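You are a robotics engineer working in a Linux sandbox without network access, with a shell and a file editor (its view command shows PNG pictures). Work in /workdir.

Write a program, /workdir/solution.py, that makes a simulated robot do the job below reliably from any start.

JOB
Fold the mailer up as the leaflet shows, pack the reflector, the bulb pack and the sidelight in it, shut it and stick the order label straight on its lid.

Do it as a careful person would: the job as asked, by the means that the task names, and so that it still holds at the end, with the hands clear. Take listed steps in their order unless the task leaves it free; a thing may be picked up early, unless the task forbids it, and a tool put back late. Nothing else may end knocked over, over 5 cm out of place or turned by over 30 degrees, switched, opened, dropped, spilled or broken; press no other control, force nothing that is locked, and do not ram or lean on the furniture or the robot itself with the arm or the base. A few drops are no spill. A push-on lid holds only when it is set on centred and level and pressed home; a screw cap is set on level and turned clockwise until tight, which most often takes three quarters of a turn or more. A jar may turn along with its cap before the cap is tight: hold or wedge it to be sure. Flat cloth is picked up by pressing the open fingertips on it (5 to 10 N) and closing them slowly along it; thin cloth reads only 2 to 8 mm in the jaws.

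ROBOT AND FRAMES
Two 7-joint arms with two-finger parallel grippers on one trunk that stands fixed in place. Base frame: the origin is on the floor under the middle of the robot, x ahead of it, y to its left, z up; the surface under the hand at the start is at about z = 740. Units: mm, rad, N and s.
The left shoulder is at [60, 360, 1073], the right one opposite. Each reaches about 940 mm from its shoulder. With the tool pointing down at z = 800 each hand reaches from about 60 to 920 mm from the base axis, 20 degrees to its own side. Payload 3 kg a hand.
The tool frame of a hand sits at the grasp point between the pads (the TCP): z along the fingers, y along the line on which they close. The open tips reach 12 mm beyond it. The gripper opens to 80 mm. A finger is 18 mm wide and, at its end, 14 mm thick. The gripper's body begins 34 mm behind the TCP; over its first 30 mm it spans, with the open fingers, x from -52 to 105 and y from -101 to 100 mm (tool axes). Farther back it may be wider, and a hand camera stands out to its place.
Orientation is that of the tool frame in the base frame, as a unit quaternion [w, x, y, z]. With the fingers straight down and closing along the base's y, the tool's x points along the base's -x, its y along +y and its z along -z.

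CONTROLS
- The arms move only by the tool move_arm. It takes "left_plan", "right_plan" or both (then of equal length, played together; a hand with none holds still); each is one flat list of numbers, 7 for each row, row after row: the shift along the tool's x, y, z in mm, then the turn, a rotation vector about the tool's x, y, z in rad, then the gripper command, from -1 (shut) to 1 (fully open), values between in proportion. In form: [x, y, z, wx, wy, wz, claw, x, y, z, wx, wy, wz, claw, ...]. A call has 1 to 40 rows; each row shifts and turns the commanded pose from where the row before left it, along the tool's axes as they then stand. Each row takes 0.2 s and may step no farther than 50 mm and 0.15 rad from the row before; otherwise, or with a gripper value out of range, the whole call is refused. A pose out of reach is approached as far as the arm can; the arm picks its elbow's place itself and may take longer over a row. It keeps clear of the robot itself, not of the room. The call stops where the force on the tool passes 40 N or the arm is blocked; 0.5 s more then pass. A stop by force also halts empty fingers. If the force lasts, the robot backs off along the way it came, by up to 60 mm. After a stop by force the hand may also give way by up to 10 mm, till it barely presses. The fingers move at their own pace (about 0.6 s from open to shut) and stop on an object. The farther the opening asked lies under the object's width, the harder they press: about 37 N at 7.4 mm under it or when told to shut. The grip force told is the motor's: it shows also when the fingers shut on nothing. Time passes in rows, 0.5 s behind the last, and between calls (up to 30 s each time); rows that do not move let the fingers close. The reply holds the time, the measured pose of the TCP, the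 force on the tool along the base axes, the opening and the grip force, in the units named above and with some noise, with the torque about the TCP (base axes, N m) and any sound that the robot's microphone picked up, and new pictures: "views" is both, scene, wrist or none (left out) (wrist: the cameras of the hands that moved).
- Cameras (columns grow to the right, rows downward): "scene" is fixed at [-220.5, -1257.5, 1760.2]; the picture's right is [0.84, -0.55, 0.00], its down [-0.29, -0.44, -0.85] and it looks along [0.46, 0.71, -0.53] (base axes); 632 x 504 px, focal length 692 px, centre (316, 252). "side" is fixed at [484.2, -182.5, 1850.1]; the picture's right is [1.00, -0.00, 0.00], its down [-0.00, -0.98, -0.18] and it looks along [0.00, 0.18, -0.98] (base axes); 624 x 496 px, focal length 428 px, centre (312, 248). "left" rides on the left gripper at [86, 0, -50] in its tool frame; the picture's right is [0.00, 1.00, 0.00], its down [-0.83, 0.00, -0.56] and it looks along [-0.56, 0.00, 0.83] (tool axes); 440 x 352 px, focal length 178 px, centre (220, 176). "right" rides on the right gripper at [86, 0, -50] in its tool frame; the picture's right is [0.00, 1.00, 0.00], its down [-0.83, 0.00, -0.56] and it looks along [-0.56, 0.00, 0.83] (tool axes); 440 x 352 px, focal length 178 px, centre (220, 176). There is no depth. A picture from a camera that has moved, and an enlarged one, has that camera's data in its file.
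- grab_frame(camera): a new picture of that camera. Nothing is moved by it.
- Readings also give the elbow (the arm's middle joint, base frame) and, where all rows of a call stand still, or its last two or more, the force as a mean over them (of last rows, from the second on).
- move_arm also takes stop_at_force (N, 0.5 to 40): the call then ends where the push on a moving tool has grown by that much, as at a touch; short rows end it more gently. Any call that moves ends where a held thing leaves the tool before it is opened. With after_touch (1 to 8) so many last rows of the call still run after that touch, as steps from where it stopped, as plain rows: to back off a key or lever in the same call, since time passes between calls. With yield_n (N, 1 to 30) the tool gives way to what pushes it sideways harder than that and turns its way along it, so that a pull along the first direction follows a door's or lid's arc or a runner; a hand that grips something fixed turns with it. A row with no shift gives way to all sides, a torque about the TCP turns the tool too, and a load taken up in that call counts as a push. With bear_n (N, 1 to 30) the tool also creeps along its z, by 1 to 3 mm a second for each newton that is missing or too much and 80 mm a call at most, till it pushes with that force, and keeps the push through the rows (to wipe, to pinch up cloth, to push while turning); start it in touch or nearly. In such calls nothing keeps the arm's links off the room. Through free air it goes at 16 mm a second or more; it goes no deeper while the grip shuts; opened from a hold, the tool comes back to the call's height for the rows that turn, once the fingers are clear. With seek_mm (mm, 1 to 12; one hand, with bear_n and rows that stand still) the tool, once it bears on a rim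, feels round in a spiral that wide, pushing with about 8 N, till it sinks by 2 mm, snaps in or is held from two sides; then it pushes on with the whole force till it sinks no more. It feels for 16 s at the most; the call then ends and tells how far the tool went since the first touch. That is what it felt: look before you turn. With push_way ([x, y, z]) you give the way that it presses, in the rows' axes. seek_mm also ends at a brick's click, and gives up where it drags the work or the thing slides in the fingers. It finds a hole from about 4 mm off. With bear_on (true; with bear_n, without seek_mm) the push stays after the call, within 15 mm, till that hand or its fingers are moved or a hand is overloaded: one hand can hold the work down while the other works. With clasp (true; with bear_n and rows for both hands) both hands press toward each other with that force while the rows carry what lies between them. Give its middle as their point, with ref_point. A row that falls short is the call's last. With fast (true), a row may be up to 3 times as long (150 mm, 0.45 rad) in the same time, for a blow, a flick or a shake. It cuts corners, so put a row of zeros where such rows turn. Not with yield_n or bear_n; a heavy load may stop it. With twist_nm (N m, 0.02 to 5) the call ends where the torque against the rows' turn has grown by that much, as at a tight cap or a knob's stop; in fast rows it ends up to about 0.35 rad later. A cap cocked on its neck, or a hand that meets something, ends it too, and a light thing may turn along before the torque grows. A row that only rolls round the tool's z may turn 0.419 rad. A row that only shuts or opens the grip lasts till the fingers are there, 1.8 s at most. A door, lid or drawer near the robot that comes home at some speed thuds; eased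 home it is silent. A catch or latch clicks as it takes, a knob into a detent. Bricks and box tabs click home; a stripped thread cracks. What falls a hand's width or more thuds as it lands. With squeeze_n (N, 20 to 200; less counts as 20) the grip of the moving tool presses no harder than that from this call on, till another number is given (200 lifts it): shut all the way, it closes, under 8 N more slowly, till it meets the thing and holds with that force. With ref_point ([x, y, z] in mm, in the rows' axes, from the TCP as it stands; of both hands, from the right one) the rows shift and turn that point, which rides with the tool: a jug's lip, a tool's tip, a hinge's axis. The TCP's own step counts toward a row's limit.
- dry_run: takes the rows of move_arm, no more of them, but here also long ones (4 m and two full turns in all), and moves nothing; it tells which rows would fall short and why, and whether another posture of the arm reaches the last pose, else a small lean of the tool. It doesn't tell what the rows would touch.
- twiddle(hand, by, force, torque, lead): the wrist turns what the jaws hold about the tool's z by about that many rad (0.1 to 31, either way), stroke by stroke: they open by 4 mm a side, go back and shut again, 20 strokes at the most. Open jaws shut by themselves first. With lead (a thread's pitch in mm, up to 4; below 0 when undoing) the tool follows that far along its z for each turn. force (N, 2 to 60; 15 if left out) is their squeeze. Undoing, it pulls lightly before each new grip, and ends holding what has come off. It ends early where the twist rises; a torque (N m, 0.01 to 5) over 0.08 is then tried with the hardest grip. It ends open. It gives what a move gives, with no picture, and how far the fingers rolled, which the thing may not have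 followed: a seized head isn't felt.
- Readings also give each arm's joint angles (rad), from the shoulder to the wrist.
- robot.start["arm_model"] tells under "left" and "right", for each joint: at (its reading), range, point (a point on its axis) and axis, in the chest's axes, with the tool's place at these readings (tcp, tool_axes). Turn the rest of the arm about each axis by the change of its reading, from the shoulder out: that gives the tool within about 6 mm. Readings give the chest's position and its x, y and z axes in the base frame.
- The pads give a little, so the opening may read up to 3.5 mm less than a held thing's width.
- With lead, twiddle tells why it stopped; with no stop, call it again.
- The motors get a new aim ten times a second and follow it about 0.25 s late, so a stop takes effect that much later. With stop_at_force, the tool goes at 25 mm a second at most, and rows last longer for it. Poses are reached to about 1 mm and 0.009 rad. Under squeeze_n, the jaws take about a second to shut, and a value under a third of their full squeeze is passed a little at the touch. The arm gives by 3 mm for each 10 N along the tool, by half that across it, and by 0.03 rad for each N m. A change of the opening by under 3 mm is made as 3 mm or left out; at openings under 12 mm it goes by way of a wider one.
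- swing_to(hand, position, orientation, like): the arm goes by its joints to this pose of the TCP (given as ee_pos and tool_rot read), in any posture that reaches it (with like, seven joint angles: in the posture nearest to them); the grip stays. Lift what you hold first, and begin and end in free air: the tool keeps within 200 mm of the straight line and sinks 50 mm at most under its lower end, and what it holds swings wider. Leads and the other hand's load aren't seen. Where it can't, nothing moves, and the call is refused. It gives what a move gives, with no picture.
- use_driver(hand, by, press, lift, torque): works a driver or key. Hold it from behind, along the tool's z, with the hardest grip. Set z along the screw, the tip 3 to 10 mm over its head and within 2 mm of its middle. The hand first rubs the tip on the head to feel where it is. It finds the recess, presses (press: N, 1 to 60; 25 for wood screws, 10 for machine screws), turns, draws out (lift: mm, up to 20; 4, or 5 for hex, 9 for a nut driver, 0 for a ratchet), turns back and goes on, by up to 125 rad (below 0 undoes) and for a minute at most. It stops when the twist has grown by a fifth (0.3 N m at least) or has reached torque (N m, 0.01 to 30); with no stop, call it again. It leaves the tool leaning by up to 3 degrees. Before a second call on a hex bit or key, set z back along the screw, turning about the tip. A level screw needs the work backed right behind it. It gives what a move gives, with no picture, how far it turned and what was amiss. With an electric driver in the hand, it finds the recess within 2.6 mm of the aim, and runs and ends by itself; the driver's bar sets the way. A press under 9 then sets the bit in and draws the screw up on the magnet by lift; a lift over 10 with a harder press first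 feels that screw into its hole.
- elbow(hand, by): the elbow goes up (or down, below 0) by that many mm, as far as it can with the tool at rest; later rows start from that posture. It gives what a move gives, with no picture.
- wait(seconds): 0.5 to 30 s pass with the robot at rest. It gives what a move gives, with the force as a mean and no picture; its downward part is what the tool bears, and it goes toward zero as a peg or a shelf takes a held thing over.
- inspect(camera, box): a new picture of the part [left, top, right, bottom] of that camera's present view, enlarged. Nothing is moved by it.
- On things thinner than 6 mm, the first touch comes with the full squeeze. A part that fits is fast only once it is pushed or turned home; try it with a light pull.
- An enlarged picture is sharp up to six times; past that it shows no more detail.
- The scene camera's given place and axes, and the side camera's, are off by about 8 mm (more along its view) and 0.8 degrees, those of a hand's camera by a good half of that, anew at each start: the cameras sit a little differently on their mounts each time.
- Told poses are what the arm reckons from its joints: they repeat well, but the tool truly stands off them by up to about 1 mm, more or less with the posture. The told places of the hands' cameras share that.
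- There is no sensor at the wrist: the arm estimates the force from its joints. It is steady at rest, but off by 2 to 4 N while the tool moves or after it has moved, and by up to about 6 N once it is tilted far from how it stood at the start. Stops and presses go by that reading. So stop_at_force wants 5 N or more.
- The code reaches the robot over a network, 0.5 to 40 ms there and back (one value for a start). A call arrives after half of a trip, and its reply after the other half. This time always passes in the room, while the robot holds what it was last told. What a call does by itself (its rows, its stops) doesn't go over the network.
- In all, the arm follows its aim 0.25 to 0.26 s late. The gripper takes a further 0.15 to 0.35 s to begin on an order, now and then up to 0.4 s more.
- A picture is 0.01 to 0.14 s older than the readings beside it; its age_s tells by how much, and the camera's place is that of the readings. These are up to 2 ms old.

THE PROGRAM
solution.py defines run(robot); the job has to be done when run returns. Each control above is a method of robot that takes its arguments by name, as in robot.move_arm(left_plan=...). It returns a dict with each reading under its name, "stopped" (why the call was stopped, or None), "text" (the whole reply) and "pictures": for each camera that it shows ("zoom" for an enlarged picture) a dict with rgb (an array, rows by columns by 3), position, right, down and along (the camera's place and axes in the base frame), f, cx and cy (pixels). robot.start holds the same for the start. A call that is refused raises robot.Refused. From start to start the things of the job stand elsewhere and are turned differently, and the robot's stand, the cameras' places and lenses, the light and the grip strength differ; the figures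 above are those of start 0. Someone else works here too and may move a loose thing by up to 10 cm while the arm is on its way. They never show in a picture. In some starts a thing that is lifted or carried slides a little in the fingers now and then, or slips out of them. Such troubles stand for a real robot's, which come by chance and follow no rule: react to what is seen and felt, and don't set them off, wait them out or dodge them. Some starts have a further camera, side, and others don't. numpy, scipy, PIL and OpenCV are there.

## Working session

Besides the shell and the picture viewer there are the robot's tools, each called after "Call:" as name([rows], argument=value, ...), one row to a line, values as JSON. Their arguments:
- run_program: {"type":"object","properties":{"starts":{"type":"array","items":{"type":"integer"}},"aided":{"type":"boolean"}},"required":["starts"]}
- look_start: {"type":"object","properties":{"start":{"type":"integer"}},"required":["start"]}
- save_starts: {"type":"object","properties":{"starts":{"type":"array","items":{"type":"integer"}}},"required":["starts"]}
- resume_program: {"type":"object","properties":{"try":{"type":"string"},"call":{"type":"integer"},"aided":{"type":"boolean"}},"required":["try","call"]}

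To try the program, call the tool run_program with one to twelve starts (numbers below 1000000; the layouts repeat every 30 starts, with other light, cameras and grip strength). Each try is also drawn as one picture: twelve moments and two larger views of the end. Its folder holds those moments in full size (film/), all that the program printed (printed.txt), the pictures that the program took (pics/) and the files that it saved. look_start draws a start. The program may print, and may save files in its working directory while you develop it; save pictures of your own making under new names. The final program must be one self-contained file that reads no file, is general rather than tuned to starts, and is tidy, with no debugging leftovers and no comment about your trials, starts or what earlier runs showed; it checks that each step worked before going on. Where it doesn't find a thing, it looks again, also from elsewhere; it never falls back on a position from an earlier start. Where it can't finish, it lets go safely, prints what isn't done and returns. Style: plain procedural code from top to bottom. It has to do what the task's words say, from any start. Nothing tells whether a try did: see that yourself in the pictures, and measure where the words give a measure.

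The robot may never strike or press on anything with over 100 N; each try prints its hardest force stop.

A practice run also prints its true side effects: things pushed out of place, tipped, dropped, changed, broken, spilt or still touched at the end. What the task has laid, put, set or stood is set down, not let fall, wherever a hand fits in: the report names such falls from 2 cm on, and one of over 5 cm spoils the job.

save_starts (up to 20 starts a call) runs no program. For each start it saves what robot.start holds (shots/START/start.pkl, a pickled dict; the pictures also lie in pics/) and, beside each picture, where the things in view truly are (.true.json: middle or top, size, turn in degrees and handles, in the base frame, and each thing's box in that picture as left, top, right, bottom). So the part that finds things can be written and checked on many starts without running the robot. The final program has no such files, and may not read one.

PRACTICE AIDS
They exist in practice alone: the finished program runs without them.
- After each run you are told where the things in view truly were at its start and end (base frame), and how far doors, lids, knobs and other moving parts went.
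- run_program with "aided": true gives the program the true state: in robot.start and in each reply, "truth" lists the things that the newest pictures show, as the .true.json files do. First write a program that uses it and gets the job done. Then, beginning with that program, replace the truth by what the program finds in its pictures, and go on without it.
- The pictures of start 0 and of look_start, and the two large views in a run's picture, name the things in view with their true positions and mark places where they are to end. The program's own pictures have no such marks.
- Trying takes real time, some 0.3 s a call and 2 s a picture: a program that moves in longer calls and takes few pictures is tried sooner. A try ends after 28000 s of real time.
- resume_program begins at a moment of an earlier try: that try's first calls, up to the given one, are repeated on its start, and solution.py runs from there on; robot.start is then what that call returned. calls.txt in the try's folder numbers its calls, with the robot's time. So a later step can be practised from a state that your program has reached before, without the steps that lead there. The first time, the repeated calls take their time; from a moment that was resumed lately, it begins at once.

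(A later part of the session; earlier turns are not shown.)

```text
truly, at the start (base frame, mm): mailer middle [466.0, -78.0, 741.0], turned -142.0 degrees; reflector middle [323.0, 195.0, 748.0], turned 12.0 degrees; mailer inside top [468.0, -81.0, 743.0], turned -142.0 degrees; bulb pack middle [572.0, 197.0, 748.0], turned 138.0 degrees; sidelight middle [450.0, 155.0, 748.0], turned 46.0 degrees; order label middle [441.0, -506.0, 816.0], turned -62.0 degrees; mailer right back ear middle [432.0, -209.0, 741.0], turned to 0.0 degrees (shut 90.0, open 0.0); mailer right lid wing middle [489.0, -269.0, 741.0], turned to 0.0 degrees (shut 90.0, open 0.0); mailer back wall middle [517.0, -143.0, 741.0], turned to -0.0 degrees (shut 90.0, open 0.0); mailer lid middle [568.0, -207.0, 741.0], turned to -0.0 degrees (shut 90.0, open 0.0); mailer right outer wall middle [372.0, -152.0, 741.0], turned to -0.0 degrees (shut 90.0, open 0.0); mailer right wall top middle [344.0, -174.0, 741.0], turned to -0.0 degrees (shut 90.0, open 0.0); mailer tuck flap middle [616.0, -268.0, 741.0], turned to -0.0 degrees (shut 90.0, open 0.0); mailer right inner wall middle [318.0, -195.0, 741.0], turned to -0.0 degrees (shut 90.0, open 0.0); mailer left lid wing middle [646.0, -145.0, 741.0], turned to 0.0 degrees (shut 90.0, open 0.0); mailer left back ear middle [601.0, -76.0, 741.0], turned to 0.0 degrees (shut 90.0, open 0.0)
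truly, at the end (base frame, mm): mailer middle [501.0, 4.0, 741.0], turned -88.0 degrees; reflector middle [505.0, 50.0, 751.0], turned 1.0 degrees; mailer inside top [505.0, 4.0, 743.0], turned -88.0 degrees; bulb pack middle [510.0, -33.0, 751.0], turned -179.0 degrees; sidelight middle [506.0, 11.0, 751.0], turned 0.0 degrees; order label middle [504.0, -16.0, 804.0], turned -87.0 degrees; label feeder middle [489.0, -480.0, 777.0], turned -62.0 degrees; mailer right wall top middle [504.0, -81.0, 805.0], turned to 90.4 degrees (shut 90.0, open 0.0); mailer left wall top middle [499.0, 89.0, 804.0], turned to 94.6 degrees (shut 90.0, open 0.0); mailer right outer wall middle [504.0, -84.0, 773.0], turned to 89.6 degrees (shut 90.0, open 0.0); mailer left outer wall middle [499.0, 93.0, 773.0], turned to 89.6 degrees (shut 90.0, open 0.0); mailer right lid wing middle [506.0, -73.0, 779.0], turned to 90.0 degrees (shut 90.0, open 0.0); mailer right inner wall middle [504.0, -77.0, 774.0], turned to 88.9 degrees (shut 90.0, open 0.0); mailer left lid wing middle [501.0, 80.0, 779.0], turned to 92.1 degrees (shut 90.0, open 0.0); mailer left front ear middle [469.0, 88.0, 772.0], turned to 89.4 degrees (shut 90.0, open 0.0); mailer left inner wall middle [499.0, 86.0, 773.0], turned to 84.7 degrees (shut 90.0, open 0.0)
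truly, parts that move: mailer right back ear turns from 90 (shut) to 0 (open) degrees: 0 at the start, -11.6 to 137.6 on the way, 89.5 at the end; mailer right lid wing turns from 90 (shut) to 0 (open) degrees: 0 at the start, 0 to 151.6 on the way, 90 at the end; mailer back wall turns from 90 (shut) to 0 (open) degrees: -0 at the start, -0 to 141.7 on the way, 91.1 at the end; mailer lid turns from 90 (shut) to 0 (open) degrees: -0 at the start, -3.1 to 91.5 on the way, 91.5 at the end; mailer right outer wall turns from 90 (shut) to 0 (open) degrees: -0 at the start, -0 to 90.4 on the way, 89.6 at the end; mailer right wall top turns from 90 (shut) to 0 (open) degrees: -0 at the start, -0 to 98.2 on the way, 90.4 at the end; mailer tuck flap turns from 90 (shut) to 0 (open) degrees: -0 at the start, -0 to 119.4 on the way, 88.1 at the end; mailer right inner wall turns from 90 (shut) to 0 (open) degrees: -0 at the start, -0 to 119.3 on the way, 88.9 at the end
Done: finding the things
Done: making room
Done: the front wall
Done: the back wall
Done: the right ears
Done: the left ears
Done: the left side wall
Done: the right side wall
Done: packing the reflector
Done: packing the bulb pack
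Done: packing the sidelight
Done: the left wing
Done: the right wing
Done: shutting the lid
Done: the label

start 29: the program ran to its end; ended at 825 s after 359 calls; force stops 0; side effects: none; picture: runs/088_start29/film.png
truly, at the start (base frame, mm): mailer middle [366.0, -89.0, 741.0], turned -89.0 degrees; reflector middle [523.0, 212.0, 748.0], turned -19.0 degrees; mailer inside top [370.0, -89.0, 743.0], turned -89.0 degrees; bulb pack middle [511.0, 103.0, 748.0], turned -113.0 degrees; sidelight middle [410.0, 252.0, 748.0], turned -10.0 degrees; order label middle [440.0, -520.0, 816.0], turned -115.0 degrees; mailer left inner wall middle [364.0, 99.0, 741.0], turned to -0.0 degrees (shut 90.0, open 0.0); mailer left back ear middle [447.0, 19.0, 741.0], turned to 0.0 degrees (shut 90.0, open 0.0); mailer left wall top middle [365.0, 65.0, 741.0], turned to -0.0 degrees (shut 90.0, open 0.0); mailer left lid wing middle [529.0, 12.0, 741.0], turned to 0.0 degrees (shut 90.0, open 0.0); mailer left outer wall middle [365.0, 31.0, 741.0], turned to -0.0 degrees (shut 90.0, open 0.0); mailer right back ear middle [449.0, -196.0, 741.0], turned to 0.0 degrees (shut 90.0, open 0.0); mailer right inner wall middle [368.0, -278.0, 741.0], turned to -0.0 degrees (shut 90.0, open 0.0); mailer right lid wing middle [531.0, -188.0, 741.0], turned to 0.0 degrees (shut 90.0, open 0.0); mailer right wall top middle [368.0, -244.0, 741.0], turned to -0.0 degrees (shut 90.0, open 0.0); mailer left front ear middle [284.0, 17.0, 741.0], turned to -0.0 degrees (shut 90.0, open 0.0)
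truly, at the end (base frame, mm): mailer middle [492.0, 1.0, 741.0], turned -89.0 degrees; reflector middle [496.0, 47.0, 751.0], turned -1.0 degrees; mailer inside top [496.0, 1.0, 743.0], turned -89.0 degrees; bulb pack middle [501.0, -36.0, 751.0], turned 1.0 degrees; sidelight middle [499.0, 8.0, 751.0], turned 0.0 degrees; order label middle [493.0, -20.0, 804.0], turned -89.0 degrees; label feeder middle [489.0, -542.0, 777.0], turned -115.0 degrees; mailer right wall top middle [494.0, -85.0, 804.0], turned to 92.8 degrees (shut 90.0, open 0.0); mailer left wall top middle [491.0, 86.0, 805.0], turned to 88.0 degrees (shut 90.0, open 0.0); mailer right outer wall middle [494.0, -88.0, 773.0], turned to 89.6 degrees (shut 90.0, open 0.0); mailer left outer wall middle [491.0, 89.0, 773.0], turned to 89.6 degrees (shut 90.0, open 0.0); mailer right front ear middle [465.0, -85.0, 772.0], turned to 89.4 degrees (shut 90.0, open 0.0); mailer right lid wing middle [495.0, -76.0, 779.0], turned to 90.8 degrees (shut 90.0, open 0.0); mailer right inner wall middle [494.0, -81.0, 774.0], turned to 86.6 degrees (shut 90.0, open 0.0); mailer left lid wing middle [493.0, 77.0, 779.0], turned to 91.1 degrees (shut 90.0, open 0.0); mailer left inner wall middle [491.0, 82.0, 774.0], turned to 91.3 degrees (shut 90.0, open 0.0)
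truly, parts that move: mailer left inner wall turns from 90 (shut) to 0 (open) degrees: -0 at the start, -0 to 111.1 on the way, 91.3 at the end; mailer left back ear turns from 90 (shut) to 0 (open) degrees: 0 at the start, -6.7 to 138.1 on the way, 89.5 at the end; mailer left wall top turns from 90 (shut) to 0 (open) degrees: -0 at the start, -0.5 to 97.5 on the way, 88 at the end; mailer left lid wing turns from 90 (shut) to 0 (open) degrees: 0 at the start, -0.1 to 155.1 on the way, 91.1 at the end; mailer left outer wall turns from 90 (shut) to 0 (open) degrees: -0 at the start, -1.4 to 90.5 on the way, 89.6 at the end; mailer right back ear turns from 90 (shut) to 0 (open) degrees: 0 at the start, -6.7 to 140.6 on the way, 89.5 at the end; mailer right inner wall turns from 90 (shut) to 0 (open) degrees: -0 at the start, -0 to 114.2 on the way, 86.6 at the end; mailer right lid wing turns from 90 (shut) to 0 (open) degrees: 0 at the start, 0 to 153.5 on the way, 90.8 at the end
Done: finding the things
Done: making room
Done: the front wall
Done: the back wall
Done: the right ears
Done: the left ears
Done: the left side wall
Done: the right side wall
Done: packing the reflector
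Done: packing the bulb pack
Done: packing the sidelight
Done: the left wing
Done: the right wing
Done: shutting the lid
Done: the label
```

```bash
cd /workdir && cat mk.sh final.sh res.sh ed.py && wc -l src/all.py && sed -n 1,420p src/all.py
```

```text
# dev build: master + logging + optional resume main
cd /workdir; cat src/all.py src/dev.py src/main.py > solution.py
# final build: master without the log lines
cd /workdir; grep -v '  # DEV$' src/all.py > solution.py; python3 -c "import solution"; awk 'length>120{print FILENAME": "FNR": "length}' solution.py; wc -l solution.py
# sh res.sh run_folder n  <<< body   : builds solution.py that resumes from that state
python3 - "$1" "$2" <<'P' > /tmp/head.py
import sys, glob, base64, zlib
f = glob.glob(f'/workdir/runs/{sys.argv[1]}/**/state_{sys.argv[2]}.pkl', recursive=True)[0]
print('\n\nSTATE =', repr(base64.b64encode(zlib.compress(open(f, 'rb').read()))))
print('''
def run(robot):
    import pickle, base64, zlib
    begin(robot); aided, aim = S['aided'], S['aim']
    S.update(pickle.loads(zlib.decompress(base64.b64decode(STATE)))); S['aided'] = aided; S['quiet'] = 1
    S['cams'] = {}
    for c in ('side', 'scene'):
        try:
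            S['cams'][c] = robot.grab_frame(camera=c)['pictures'][c]; S['n'] += 1
            break
        except robot.Refused:
            pass
    try:
        body()
    except Trouble as e:
        log('TROUBLE', e); print(e)


def stages(first, last=99):
    for name, stage, *args in STAGES[first:last + 1]:
        ok = tried(stage, *args); log('STAGE', name, ok); angles(); save(name)
        if not ok: break


def body():''')
P
cat /tmp/head.py > /workdir/src/main.py; cat >> /workdir/src/main.py; sh /workdir/mk.sh
def sub(f,a,b):
    f='/workdir/src/'+f+'.py'; s=open(f).read(); assert a in s,(f,a); open(f,'w').write(s.replace(a,b,1))
def fn(f,name,new):
    import re
    f='/workdir/src/'+f+'.py'; s=open(f).read(); m=re.search(r'^def '+name+r'\(.*?(?=^\S|\Z)',s.replace('\ndef '+name,'\ndef '+name),re.S|re.M) if 0 else None
    i=s.index('\ndef '+name+'(')+1; j=re.search(r'\n\n\n\S|\Z',s[i:]).start()+i
    open(f,'w').write(s[:i]+new.strip('\n')+(s[j:] or '\n'))
1469 src/all.py
"""Folds the mailer, packs the three goods, shuts it and sticks the order label on its lid.

Lengths are in mm and angles in degrees. A pose is (position, axes, opening) of a hand in the base frame, and a place
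is (x, y, yaw) of a thing on the table. The mailer's frame has its origin under the middle of the box's floor, X toward
its right wall, Y toward its lid and Z up. Card springs back, so creases are bent well past square and held a while.
"""
import heapq
import re

import cv2
import numpy as np
from scipy.optimize import least_squares
from scipy.spatial.transform import Rotation

HANDS = ('left', 'right')
SIDE = {'left': 1, 'right': -1}
SHOULDER = {'left': np.array([60.0, 360.0]), 'right': np.array([60.0, -360.0])}
TABLE = 740.0

# What is known so far: the last reading, the poses asked of the hands ('aim'), the places of the things, and so on.
S = {}


class Trouble(Exception):
    """A step did not work."""


def worked(action, *arguments, **options):
    """Does the action; False if it met trouble or tells so itself."""
    try:
        return action(*arguments, **options) is not False
    except (Trouble, S['robot'].Refused) as trouble:
        print(f'Trouble in {action.__name__}: {trouble}')
        log('TROUBLE', action.__name__, trouble)  # DEV
        return False


# ---------------------------------------------------------------------------------------------------------- geometry

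def vec(*numbers):
    return np.array(numbers, float)


def sin(a):
    return np.sin(np.radians(a))


def cos(a):
    return np.cos(np.radians(a))


def wrap(a, middle=0.0, period=360.0):
    return (a - middle + period / 2) % period - period / 2 + middle


def heading(v):
    return np.degrees(np.arctan2(v[1], v[0]))


def rot_x(a):
    return np.array([[1, 0, 0], [0, cos(a), -sin(a)], [0, sin(a), cos(a)]])


def rot_y(a):
    return np.array([[cos(a), 0, sin(a)], [0, 1, 0], [-sin(a), 0, cos(a)]])


def rot_z(a):
    return np.array([[cos(a), -sin(a), 0], [sin(a), cos(a), 0], [0, 0, 1]])


def other(hand):
    return HANDS[1 - HANDS.index(hand)]


def placed(points, place):
    """Points (x, y) of a thing's own frame in the base frame, with the thing at `place`."""
    return np.asarray(points, float) @ rot_z(place[2])[:2, :2].T + vec(*place[:2])


def lifted(points, z):
    """Points (x, y) at the height z over the table."""
    return np.concatenate([points, (TABLE + z + 0 * points[..., 0])[..., None]], -1)


def along(rows, step):
    """The rows, filled in so that their first column goes in steps of `step` at the most."""
    rows = np.array(rows, float)
    keys = np.linspace(rows[0, 0], rows[-1, 0], int(np.ceil((rows[-1, 0] - rows[0, 0]) / step)) + 1)
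    return np.stack([np.interp(keys, rows[:, 0], column) for column in rows.T], 1)


def attitude(camera, lean=0.0, toward=0.0):
    """Fingers down, the camera at the heading `camera`, the wrist leant by `lean` to the heading `toward`."""
    return rot_z(toward) @ rot_y(lean) @ rot_z(camera - toward) @ np.diag([1.0, -1, -1])


def leant(camera, x, y):
    """The attitude whose lean is given as a level vector."""
    return attitude(camera, np.hypot(x, y), heading((x, y)))


def split_attitude(hand, R):
    """The camera's heading, within the range of this hand's wrist, and the lean as a level vector."""
    lean, toward = np.degrees(np.arccos(np.clip(-R[2, 2], -1, 1))), heading(-R[:, 2])
    upright = rot_z(toward) @ rot_y(-lean) @ rot_z(-toward) @ R
    middle = SIDE[hand] * (120 + 60 * min(1, max(0, SIDE[hand] * lean * sin(toward) / 20)))
    return vec(wrap(heading(upright[:, 0]), middle), lean * cos(toward), lean * sin(toward))


def shifted(pose, by, opening=None):
    return pose[0] + vec(*by), pose[1], pose[2] if opening is None else opening


def backed(pose, distance):
    return shifted(pose, -distance * pose[1][:, 2])


def on_mailer(point, R, opening, finger=(0, 0, 12), side=1):
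    """The pose that puts the tool's point `finger` at `point` of the mailer's frame; side -1 mirrors it."""
    x, y, yaw = S['mailer']
    p = vec(*point) - R @ vec(*finger)
    if side < 0:
        p, R = p * vec(-1, 1, 1), np.diag([-1.0, 1, 1]) @ R @ np.diag([1.0, -1, 1])
    return vec(x, y, TABLE) + rot_z(yaw) @ p, rot_z(yaw) @ R, opening


# -------------------------------------------------------------------------------------------------- moving the hands

def measured(hand):
    w, x, y, z = S['reading'][hand + '_tool_rot']
    return vec(*S['reading'][hand + '_ee_pos']), Rotation.from_quat([x, y, z, w]).as_matrix()


def force(hand):
    return vec(*S['reading'][hand + '_contact_force'])


def width(hand):
    return S['reading'][hand + '_width']


def order(control, **arguments):
    """Calls one of the robot's controls, keeps its reading and counts the clicks that are heard."""
    S['reading'] = getattr(S['robot'], control)(**arguments)
    S['clicks'] += 'click' in S['reading']['text']
    S['n'] += 1  # DEV
    return S['reading']


def aim_where_they_are():
    S['aim'] = {hand: (*measured(hand), S['aim'][hand][2]) for hand in HANDS}


def fill_in(hand, way, step, turn):
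    """The poses of `way`, with so many between them that each is one row."""
    p0, R0, _ = S['aim'][hand]
    poses = []
    for p1, R1, opening in way:
        spin = Rotation.from_matrix(R0.T @ R1).as_rotvec()
        n = int(max(1, np.ceil(np.linalg.norm(p1 - p0) / step - 1e-6), np.ceil(np.linalg.norm(spin) / turn)))
        poses += [(p0 + (p1 - p0) * t, R0 @ Rotation.from_rotvec(spin * t).as_matrix(), opening)
                  for t in np.arange(1, n + 1) / n]
        p0, R0 = p1, R1
    return poses


def plan_for(hand, poses):
    """The poses as the argument of move_arm."""
    plan = []
    for (p0, R0, _), (p1, R1, opening) in zip([S['aim'][hand]] + poses, poses):
        plan += [*(R0.T @ (p1 - p0)), *Rotation.from_matrix(R0.T @ R1).as_rotvec(), np.clip(opening / 40 - 1, -1, 1)]
    return [float(x) for x in plan]


def move_both(ways, step=45.0, turn=0.14, jolts=2):
    """Moves the hands along their ways together, and goes on after so many stops; one more is a Trouble."""
    while ways:
        ways = {hand: fill_in(hand, way, step, turn) for hand, way in ways.items()}
        count = max(len(way) for way in ways.values())
        ways = {hand: way + way[-1:] * (count - len(way)) for hand, way in ways.items()}
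        done = min(count, 40)
        reply = order('move_arm', **{hand + '_plan': plan_for(hand, way[:done]) for hand, way in ways.items()})
        stop, short = reply['stopped'], 'out of reach' in reply['text']
        row = re.search(r'(?:stopped in|the arm can:) row (\d+)', reply['text'])
        done = min(done, int(row.group(1))) if row else done
        if stop:
            ways = {hand: ways.get(hand, [S['aim'][hand]] * count) for hand in HANDS}
        for hand, way in ways.items():
            S['aim'][hand] = way[done - 1]
            note(hand)  # DEV
            if stop or short:
                S['aim'][hand] = (*measured(hand), way[done - 1][2])
        if short or stop and 'left the tool' not in stop:
            jolts -= 1
        missing = max(np.linalg.norm(S['aim'][hand][0] - way[-1][0]) for hand, way in ways.items())
        if jolts < 0 or short and done == count and missing > 15:
            raise Trouble('a pose is out of reach' if short else 'the arm met something')
        done = max(done - 2, 0) if stop else done
        ways = {hand: way[done:] for hand, way in ways.items() if done < count}


def move(hand, way, **options):
    move_both({hand: way}, **options)


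def grip(hand, opening):
    move(hand, [(*S['aim'][hand][:2], opening)])


def lower(hand, pose):
    """Goes slowly to `pose`, or as far as a light touch."""
    order('move_arm', **{hand + '_plan': plan_for(hand, fill_in(hand, [pose], 5, 0.1))}, stop_at_force=10)
    note(hand)  # DEV
    if S['reading']['stopped']:
        aim_where_they_are()
    else:
        S['aim'][hand] = pose


def way_over(hand, pose, height):
    """A way up to `height` over the table, across with the wrist turning within its range, and down to `pose`."""
    p0, R0, opening = S['aim'][hand]
    a, b = (vec(p[0], p[1], max(p[2], TABLE + height)) for p in (p0, pose[0]))
    start, end = split_attitude(hand, R0), split_attitude(hand, pose[1])
    n = int(max(np.linalg.norm(b - a) / 42, np.linalg.norm(end - start) / 7.2)) + 1
    across = [(a + (b - a) * t, leant(*(start + (end - start) * t)), pose[2]) for t in np.arange(1, n + 1) / n]
    return [(a, R0, opening)] + across + [pose]


def travel_both(poses, height):
    """Takes the hands through free air to their poses, and sets the reckoning of these by the readings."""
    move_both({hand: way_over(hand, pose, height) for hand, pose in poses.items()})
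    for hand, (aim, axes, opening) in poses.items():
        p, R = measured(hand)
        S['aim'][hand] = (p + np.clip((aim - p) / 2, -0.5, 0.5), axes if np.trace(R.T @ axes) > 2.9998 else R, opening)


def travel(hand, pose, height=120.0):
    travel_both({hand: pose}, height)


def withdraw(hand, height=130.0, away=(0, 0, 10)):
    """Takes the hand `away` from the work, up, and out to its own side."""
    p, R, opening = shifted(S['aim'][hand], away)
    z = max(p[2], TABLE + height)
    aside = vec(np.clip(p[0], 480, 650), S['mailer'][1] + 310 * SIDE[hand], z)
    move(hand, [(p, R, opening), (vec(p[0], p[1], z), R, opening), (aside, R, opening)])


def rest_pose(hand):
    return vec(490, S['mailer'][1] + 340 * SIDE[hand], TABLE + 290), attitude(180), 80


def unwind(hand):
    """Swings an arm that is high in free air to its rest, into an untwisted posture."""
    if measured(hand)[0][2] < TABLE + 220:
        raise Trouble('the hand is too low to swing')
    p, R, _ = rest_pose(hand)
    order('swing_to', hand=hand, position=p.tolist(), like=[0, -0.25, 0, 2.45, 0, 0.95, 0],
          orientation=np.roll(Rotation.from_matrix(R).as_quat(), 1).tolist())
    aim_where_they_are()


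def rest(*hands):
    """Takes the hands out to their sides."""
    arrived = worked(travel_both, {hand: rest_pose(hand) for hand in hands}, 290)
    for hand in hands:
        joints = vec(*S['reading'][hand + '_joint angles'])
        if not arrived:
            unwind(hand)
        elif np.abs(joints[[0, 2, 4]]).max() > 0.5 or joints[5] < 0:
            worked(unwind, hand)


def feel_table(poses):
    """Touches the table with fingertips that stand on it at `poses`, and tells how much higher it is for each hand."""
    move_both({hand: [shifted(pose, (0, 0, 3))] for hand, pose in poses.items()})
    for hand in poses:
        p, R, opening = S['aim'][hand]
        S['aim'][hand] = (vec(p[0], p[1], measured(hand)[0][2]), R, opening)
    move_both({hand: [shifted(pose, (0, 0, -1.2))] for hand, pose in poses.items()}, step=0.6)
    heights = {hand: measured(hand)[0][2] - pose[0][2] for hand, pose in poses.items()}
    log('    table', [round(float(z), 1) for z in heights.values()])  # DEV
    move_both({hand: [shifted(pose, (0, 0, 3.5))] for hand, pose in poses.items()})
    if max(heights.values()) > 2:
        raise Trouble('a finger came down on the card')
    return heights


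def press(hand, newtons, free):
    """Goes on down till the hand presses with that force; `free` is what it read in free air."""
    for _ in range(4):
        missing = newtons - (force(hand) - free)[2]
        if missing < 2:
            break
        move(hand, [shifted(S['aim'][hand], (0, 0, -min(missing / 3, 2.5)))])


# ------------------------------------------------------------------------------------------ the shapes of the things

def mirrored(half):
    return np.array(half + [(-x, y) for x, y in half[::-1]], float)


def rounded(length, breadth, radius):
    """The outline of a rectangle with round corners."""
    corners = vec(length / 2 - radius, breadth / 2 - radius) * [(1, -1), (1, 1), (-1, 1), (-1, -1)]
    return np.array([(x + radius * cos(90 * k + a), y + radius * sin(90 * k + a))
                     for k, (x, y) in enumerate(corners) for a in (-90, -60, -30, 0)])


def edges_of(outline, heights=(2.3, 3), spacing=4.0):
    """Rows (x, y, nx, ny, foot, top): points on the sides of a prism, whose outline runs counterclockwise."""
    rows = []
    for a, b in zip(outline, np.roll(outline, -1, 0)):
        length = np.linalg.norm(b - a)
        way, count = (b - a) / length, int(length / spacing)
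        rows += [(*(a + way * length * (k + 0.5) / count), way[1], -way[0], *heights) for k in range(count)]
    return np.array(rows)


# The flat blank, its middle, and how far its creases lie from the middle of the floor.
BLANK = mirrored([(12, -114.7), (80, -114.7), (109, -110.6), (132.6, -96.5), (132, -52.6), (149.5, -53.3), (155, -49),
                  (219.7, -45.9), (219.7, 45.9), (155, 49), (149.5, 53.3), (132, 52.6), (132.6, 96.5), (108, 111),
                  (87, 111.5), (77, 117.2), (97.6, 123.5), (113, 135.7), (131.1, 158.8), (131.1, 188.8), (80, 207.2),
                  (72.6, 218), (72.5, 253.3), (66.3, 265.3), (54.2, 271.4)])
MIDDLE = vec(0, 41.5)
SIDE_CREASE, LONG_CREASE, FLAP_CREASE = 88.2, 51.5, 214.2
BOX_HEIGHT = 66.0
CREASING_TIME = 8

# Length, breadth and corner radius of the goods, and the heights between which their sides show.
GOODS = {'reflector': (87.3, 33, 8.3), 'bulb pack': (70.5, 44, 1), 'sidelight': (68.5, 32.7, 16.3)}
GOOD_SIDES = {'reflector': (10.4, 15), 'bulb pack': (5, 16.5), 'sidelight': (9.8, 14.3)}

# The label, how high the feeder offers it, and the feeder in the label's frame.
LABEL = rounded(76, 58, 1)
LABEL_HEIGHT = 75.5
LABEL_EDGES = edges_of(LABEL, (LABEL_HEIGHT, LABEL_HEIGHT))
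FEEDER_MIDDLE, FEEDER_SIZE = vec(0, 42), vec(124, 142)


def good_edges(name):
    return edges_of(rounded(*GOODS[name]), GOOD_SIDES[name], 2.5)


def mailer_edges():
    """Those edges of the mailer that have a sure place, as far as it is folded."""
    edges, box = edges_of(BLANK), edges_of(rounded(179.4, 105, 0.1), (0.5, 65))
    for part, out in {'front wall': (0, -1), 'back wall': (0, 1), 'left wall': (-1, 0), 'right wall': (1, 0)}.items():
        if part in S['folded']:
            edges = edges[edges[:, :2] @ out < (SIDE_CREASE + 2 if out[0] else LONG_CREASE + 2.3)]
            if part != 'back wall' or 'lid' in S['folded']:
                edges = np.r_[edges, box[box[:, 2:4] @ out > 0.9]]
    return edges


# ---------------------------------------------------------------------------------------------- reading the pictures

# The table as a map of 4 mm cells, each with its (x, y).
MAP = np.stack(np.meshgrid(np.arange(100.0, 1150, 4), np.arange(-800.0, 700, 4), indexing='ij'), -1)


def snapshot(hand):
    """A view of the hand's camera, in units of the table's grey and with NaN where the hand itself shows."""
    picture = S['robot'].grab_frame(camera=hand)['pictures'][hand]
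    S['n'] += 1  # DEV
    rgb = picture['rgb'].astype(np.float32) + 1
    rgb[226:, :158] = rgb[226:, 276:] = rgb[300:] = np.nan
    if hand not in S['grey']:
        S['grey'][hand] = np.median(rgb[(np.abs(np.log(rgb[..., 0] / rgb[..., 2])) < 0.27) & (rgb[..., 1] > 60)], 0)
    axes = np.array([picture['right'], picture['down'], picture['along']]).T
    return dict(picture, hand=hand, rgb=rgb / S['grey'][hand], axes=axes, position=vec(*picture['position']))


def camera_of(view):
    """The camera's place and axes, corrected for the way that it sits on its mount."""
    shift, turn = np.split(S['mount'][view['hand']], 2)
    return view['position'] + view['axes'] @ shift, view['axes'] @ Rotation.from_rotvec(np.radians(turn)).as_matrix()


def project(view, points):
    position, axes = camera_of(view)
    q = (points - position) @ axes
    return vec(view['cx'], view['cy']) + view['f'] * q[..., :2] / np.maximum(q[..., 2:], 1)


def sample(image, uv):
    uv = (np.clip(uv, -9, 9999) - 0.5).astype(np.float32)
    return cv2.remap(image, uv[..., 0], uv[..., 1], cv2.INTER_LINEAR, borderValue=[np.nan] * 3)


def colours_at(view, points):
    return sample(view['rgb'], project(view, points))


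def likeness(name, rgb):
    """How much each pixel has the colour of that thing: about 1 on it, and 0 or less beside it."""
    r, g, b = np.moveaxis(rgb, -1, 0)
    if name == 'reflector':
        return (r - 2.5 * g + 1.5 * b) / 0.5
    if name == 'bulb pack':
        return (b - r) / 0.4
    if name == 'sidelight':
        lit = np.minimum((r - 1.6) / 0.3, np.minimum(r - g - 0.1, g - b) / 0.1)
        return np.maximum(np.minimum(r - g - 0.3, g - b) / 0.35, lit)
    if name == 'label':
        return np.minimum((r - 1) / 0.5, (r - b) / 0.1 + 0.3) * (r < 1.35 * b)
    if name == 'leaflet':
        return (r - b) / 0.2
    return (r - b) / 0.48 * ((r < 1.55 * g) & (g < 1.9 * b))


def votes_of(views, name, z, print_cells=1):
    """For each cell of the map, from -1 to 1: do the views show the thing there, at height z? Print is closed over."""
    maps = [colours_at(view, lifted(MAP, z)) for view in views]
    seen = sum(np.isfinite(rgb[..., 0]) for rgb in maps)
    votes = (2.0 * sum(likeness(name, rgb) > 0.5 for rgb in maps) - seen) / np.maximum(seen, 1)
    return cv2.morphologyEx(votes, cv2.MORPH_CLOSE, np.ones((print_cells, print_cells)))
```

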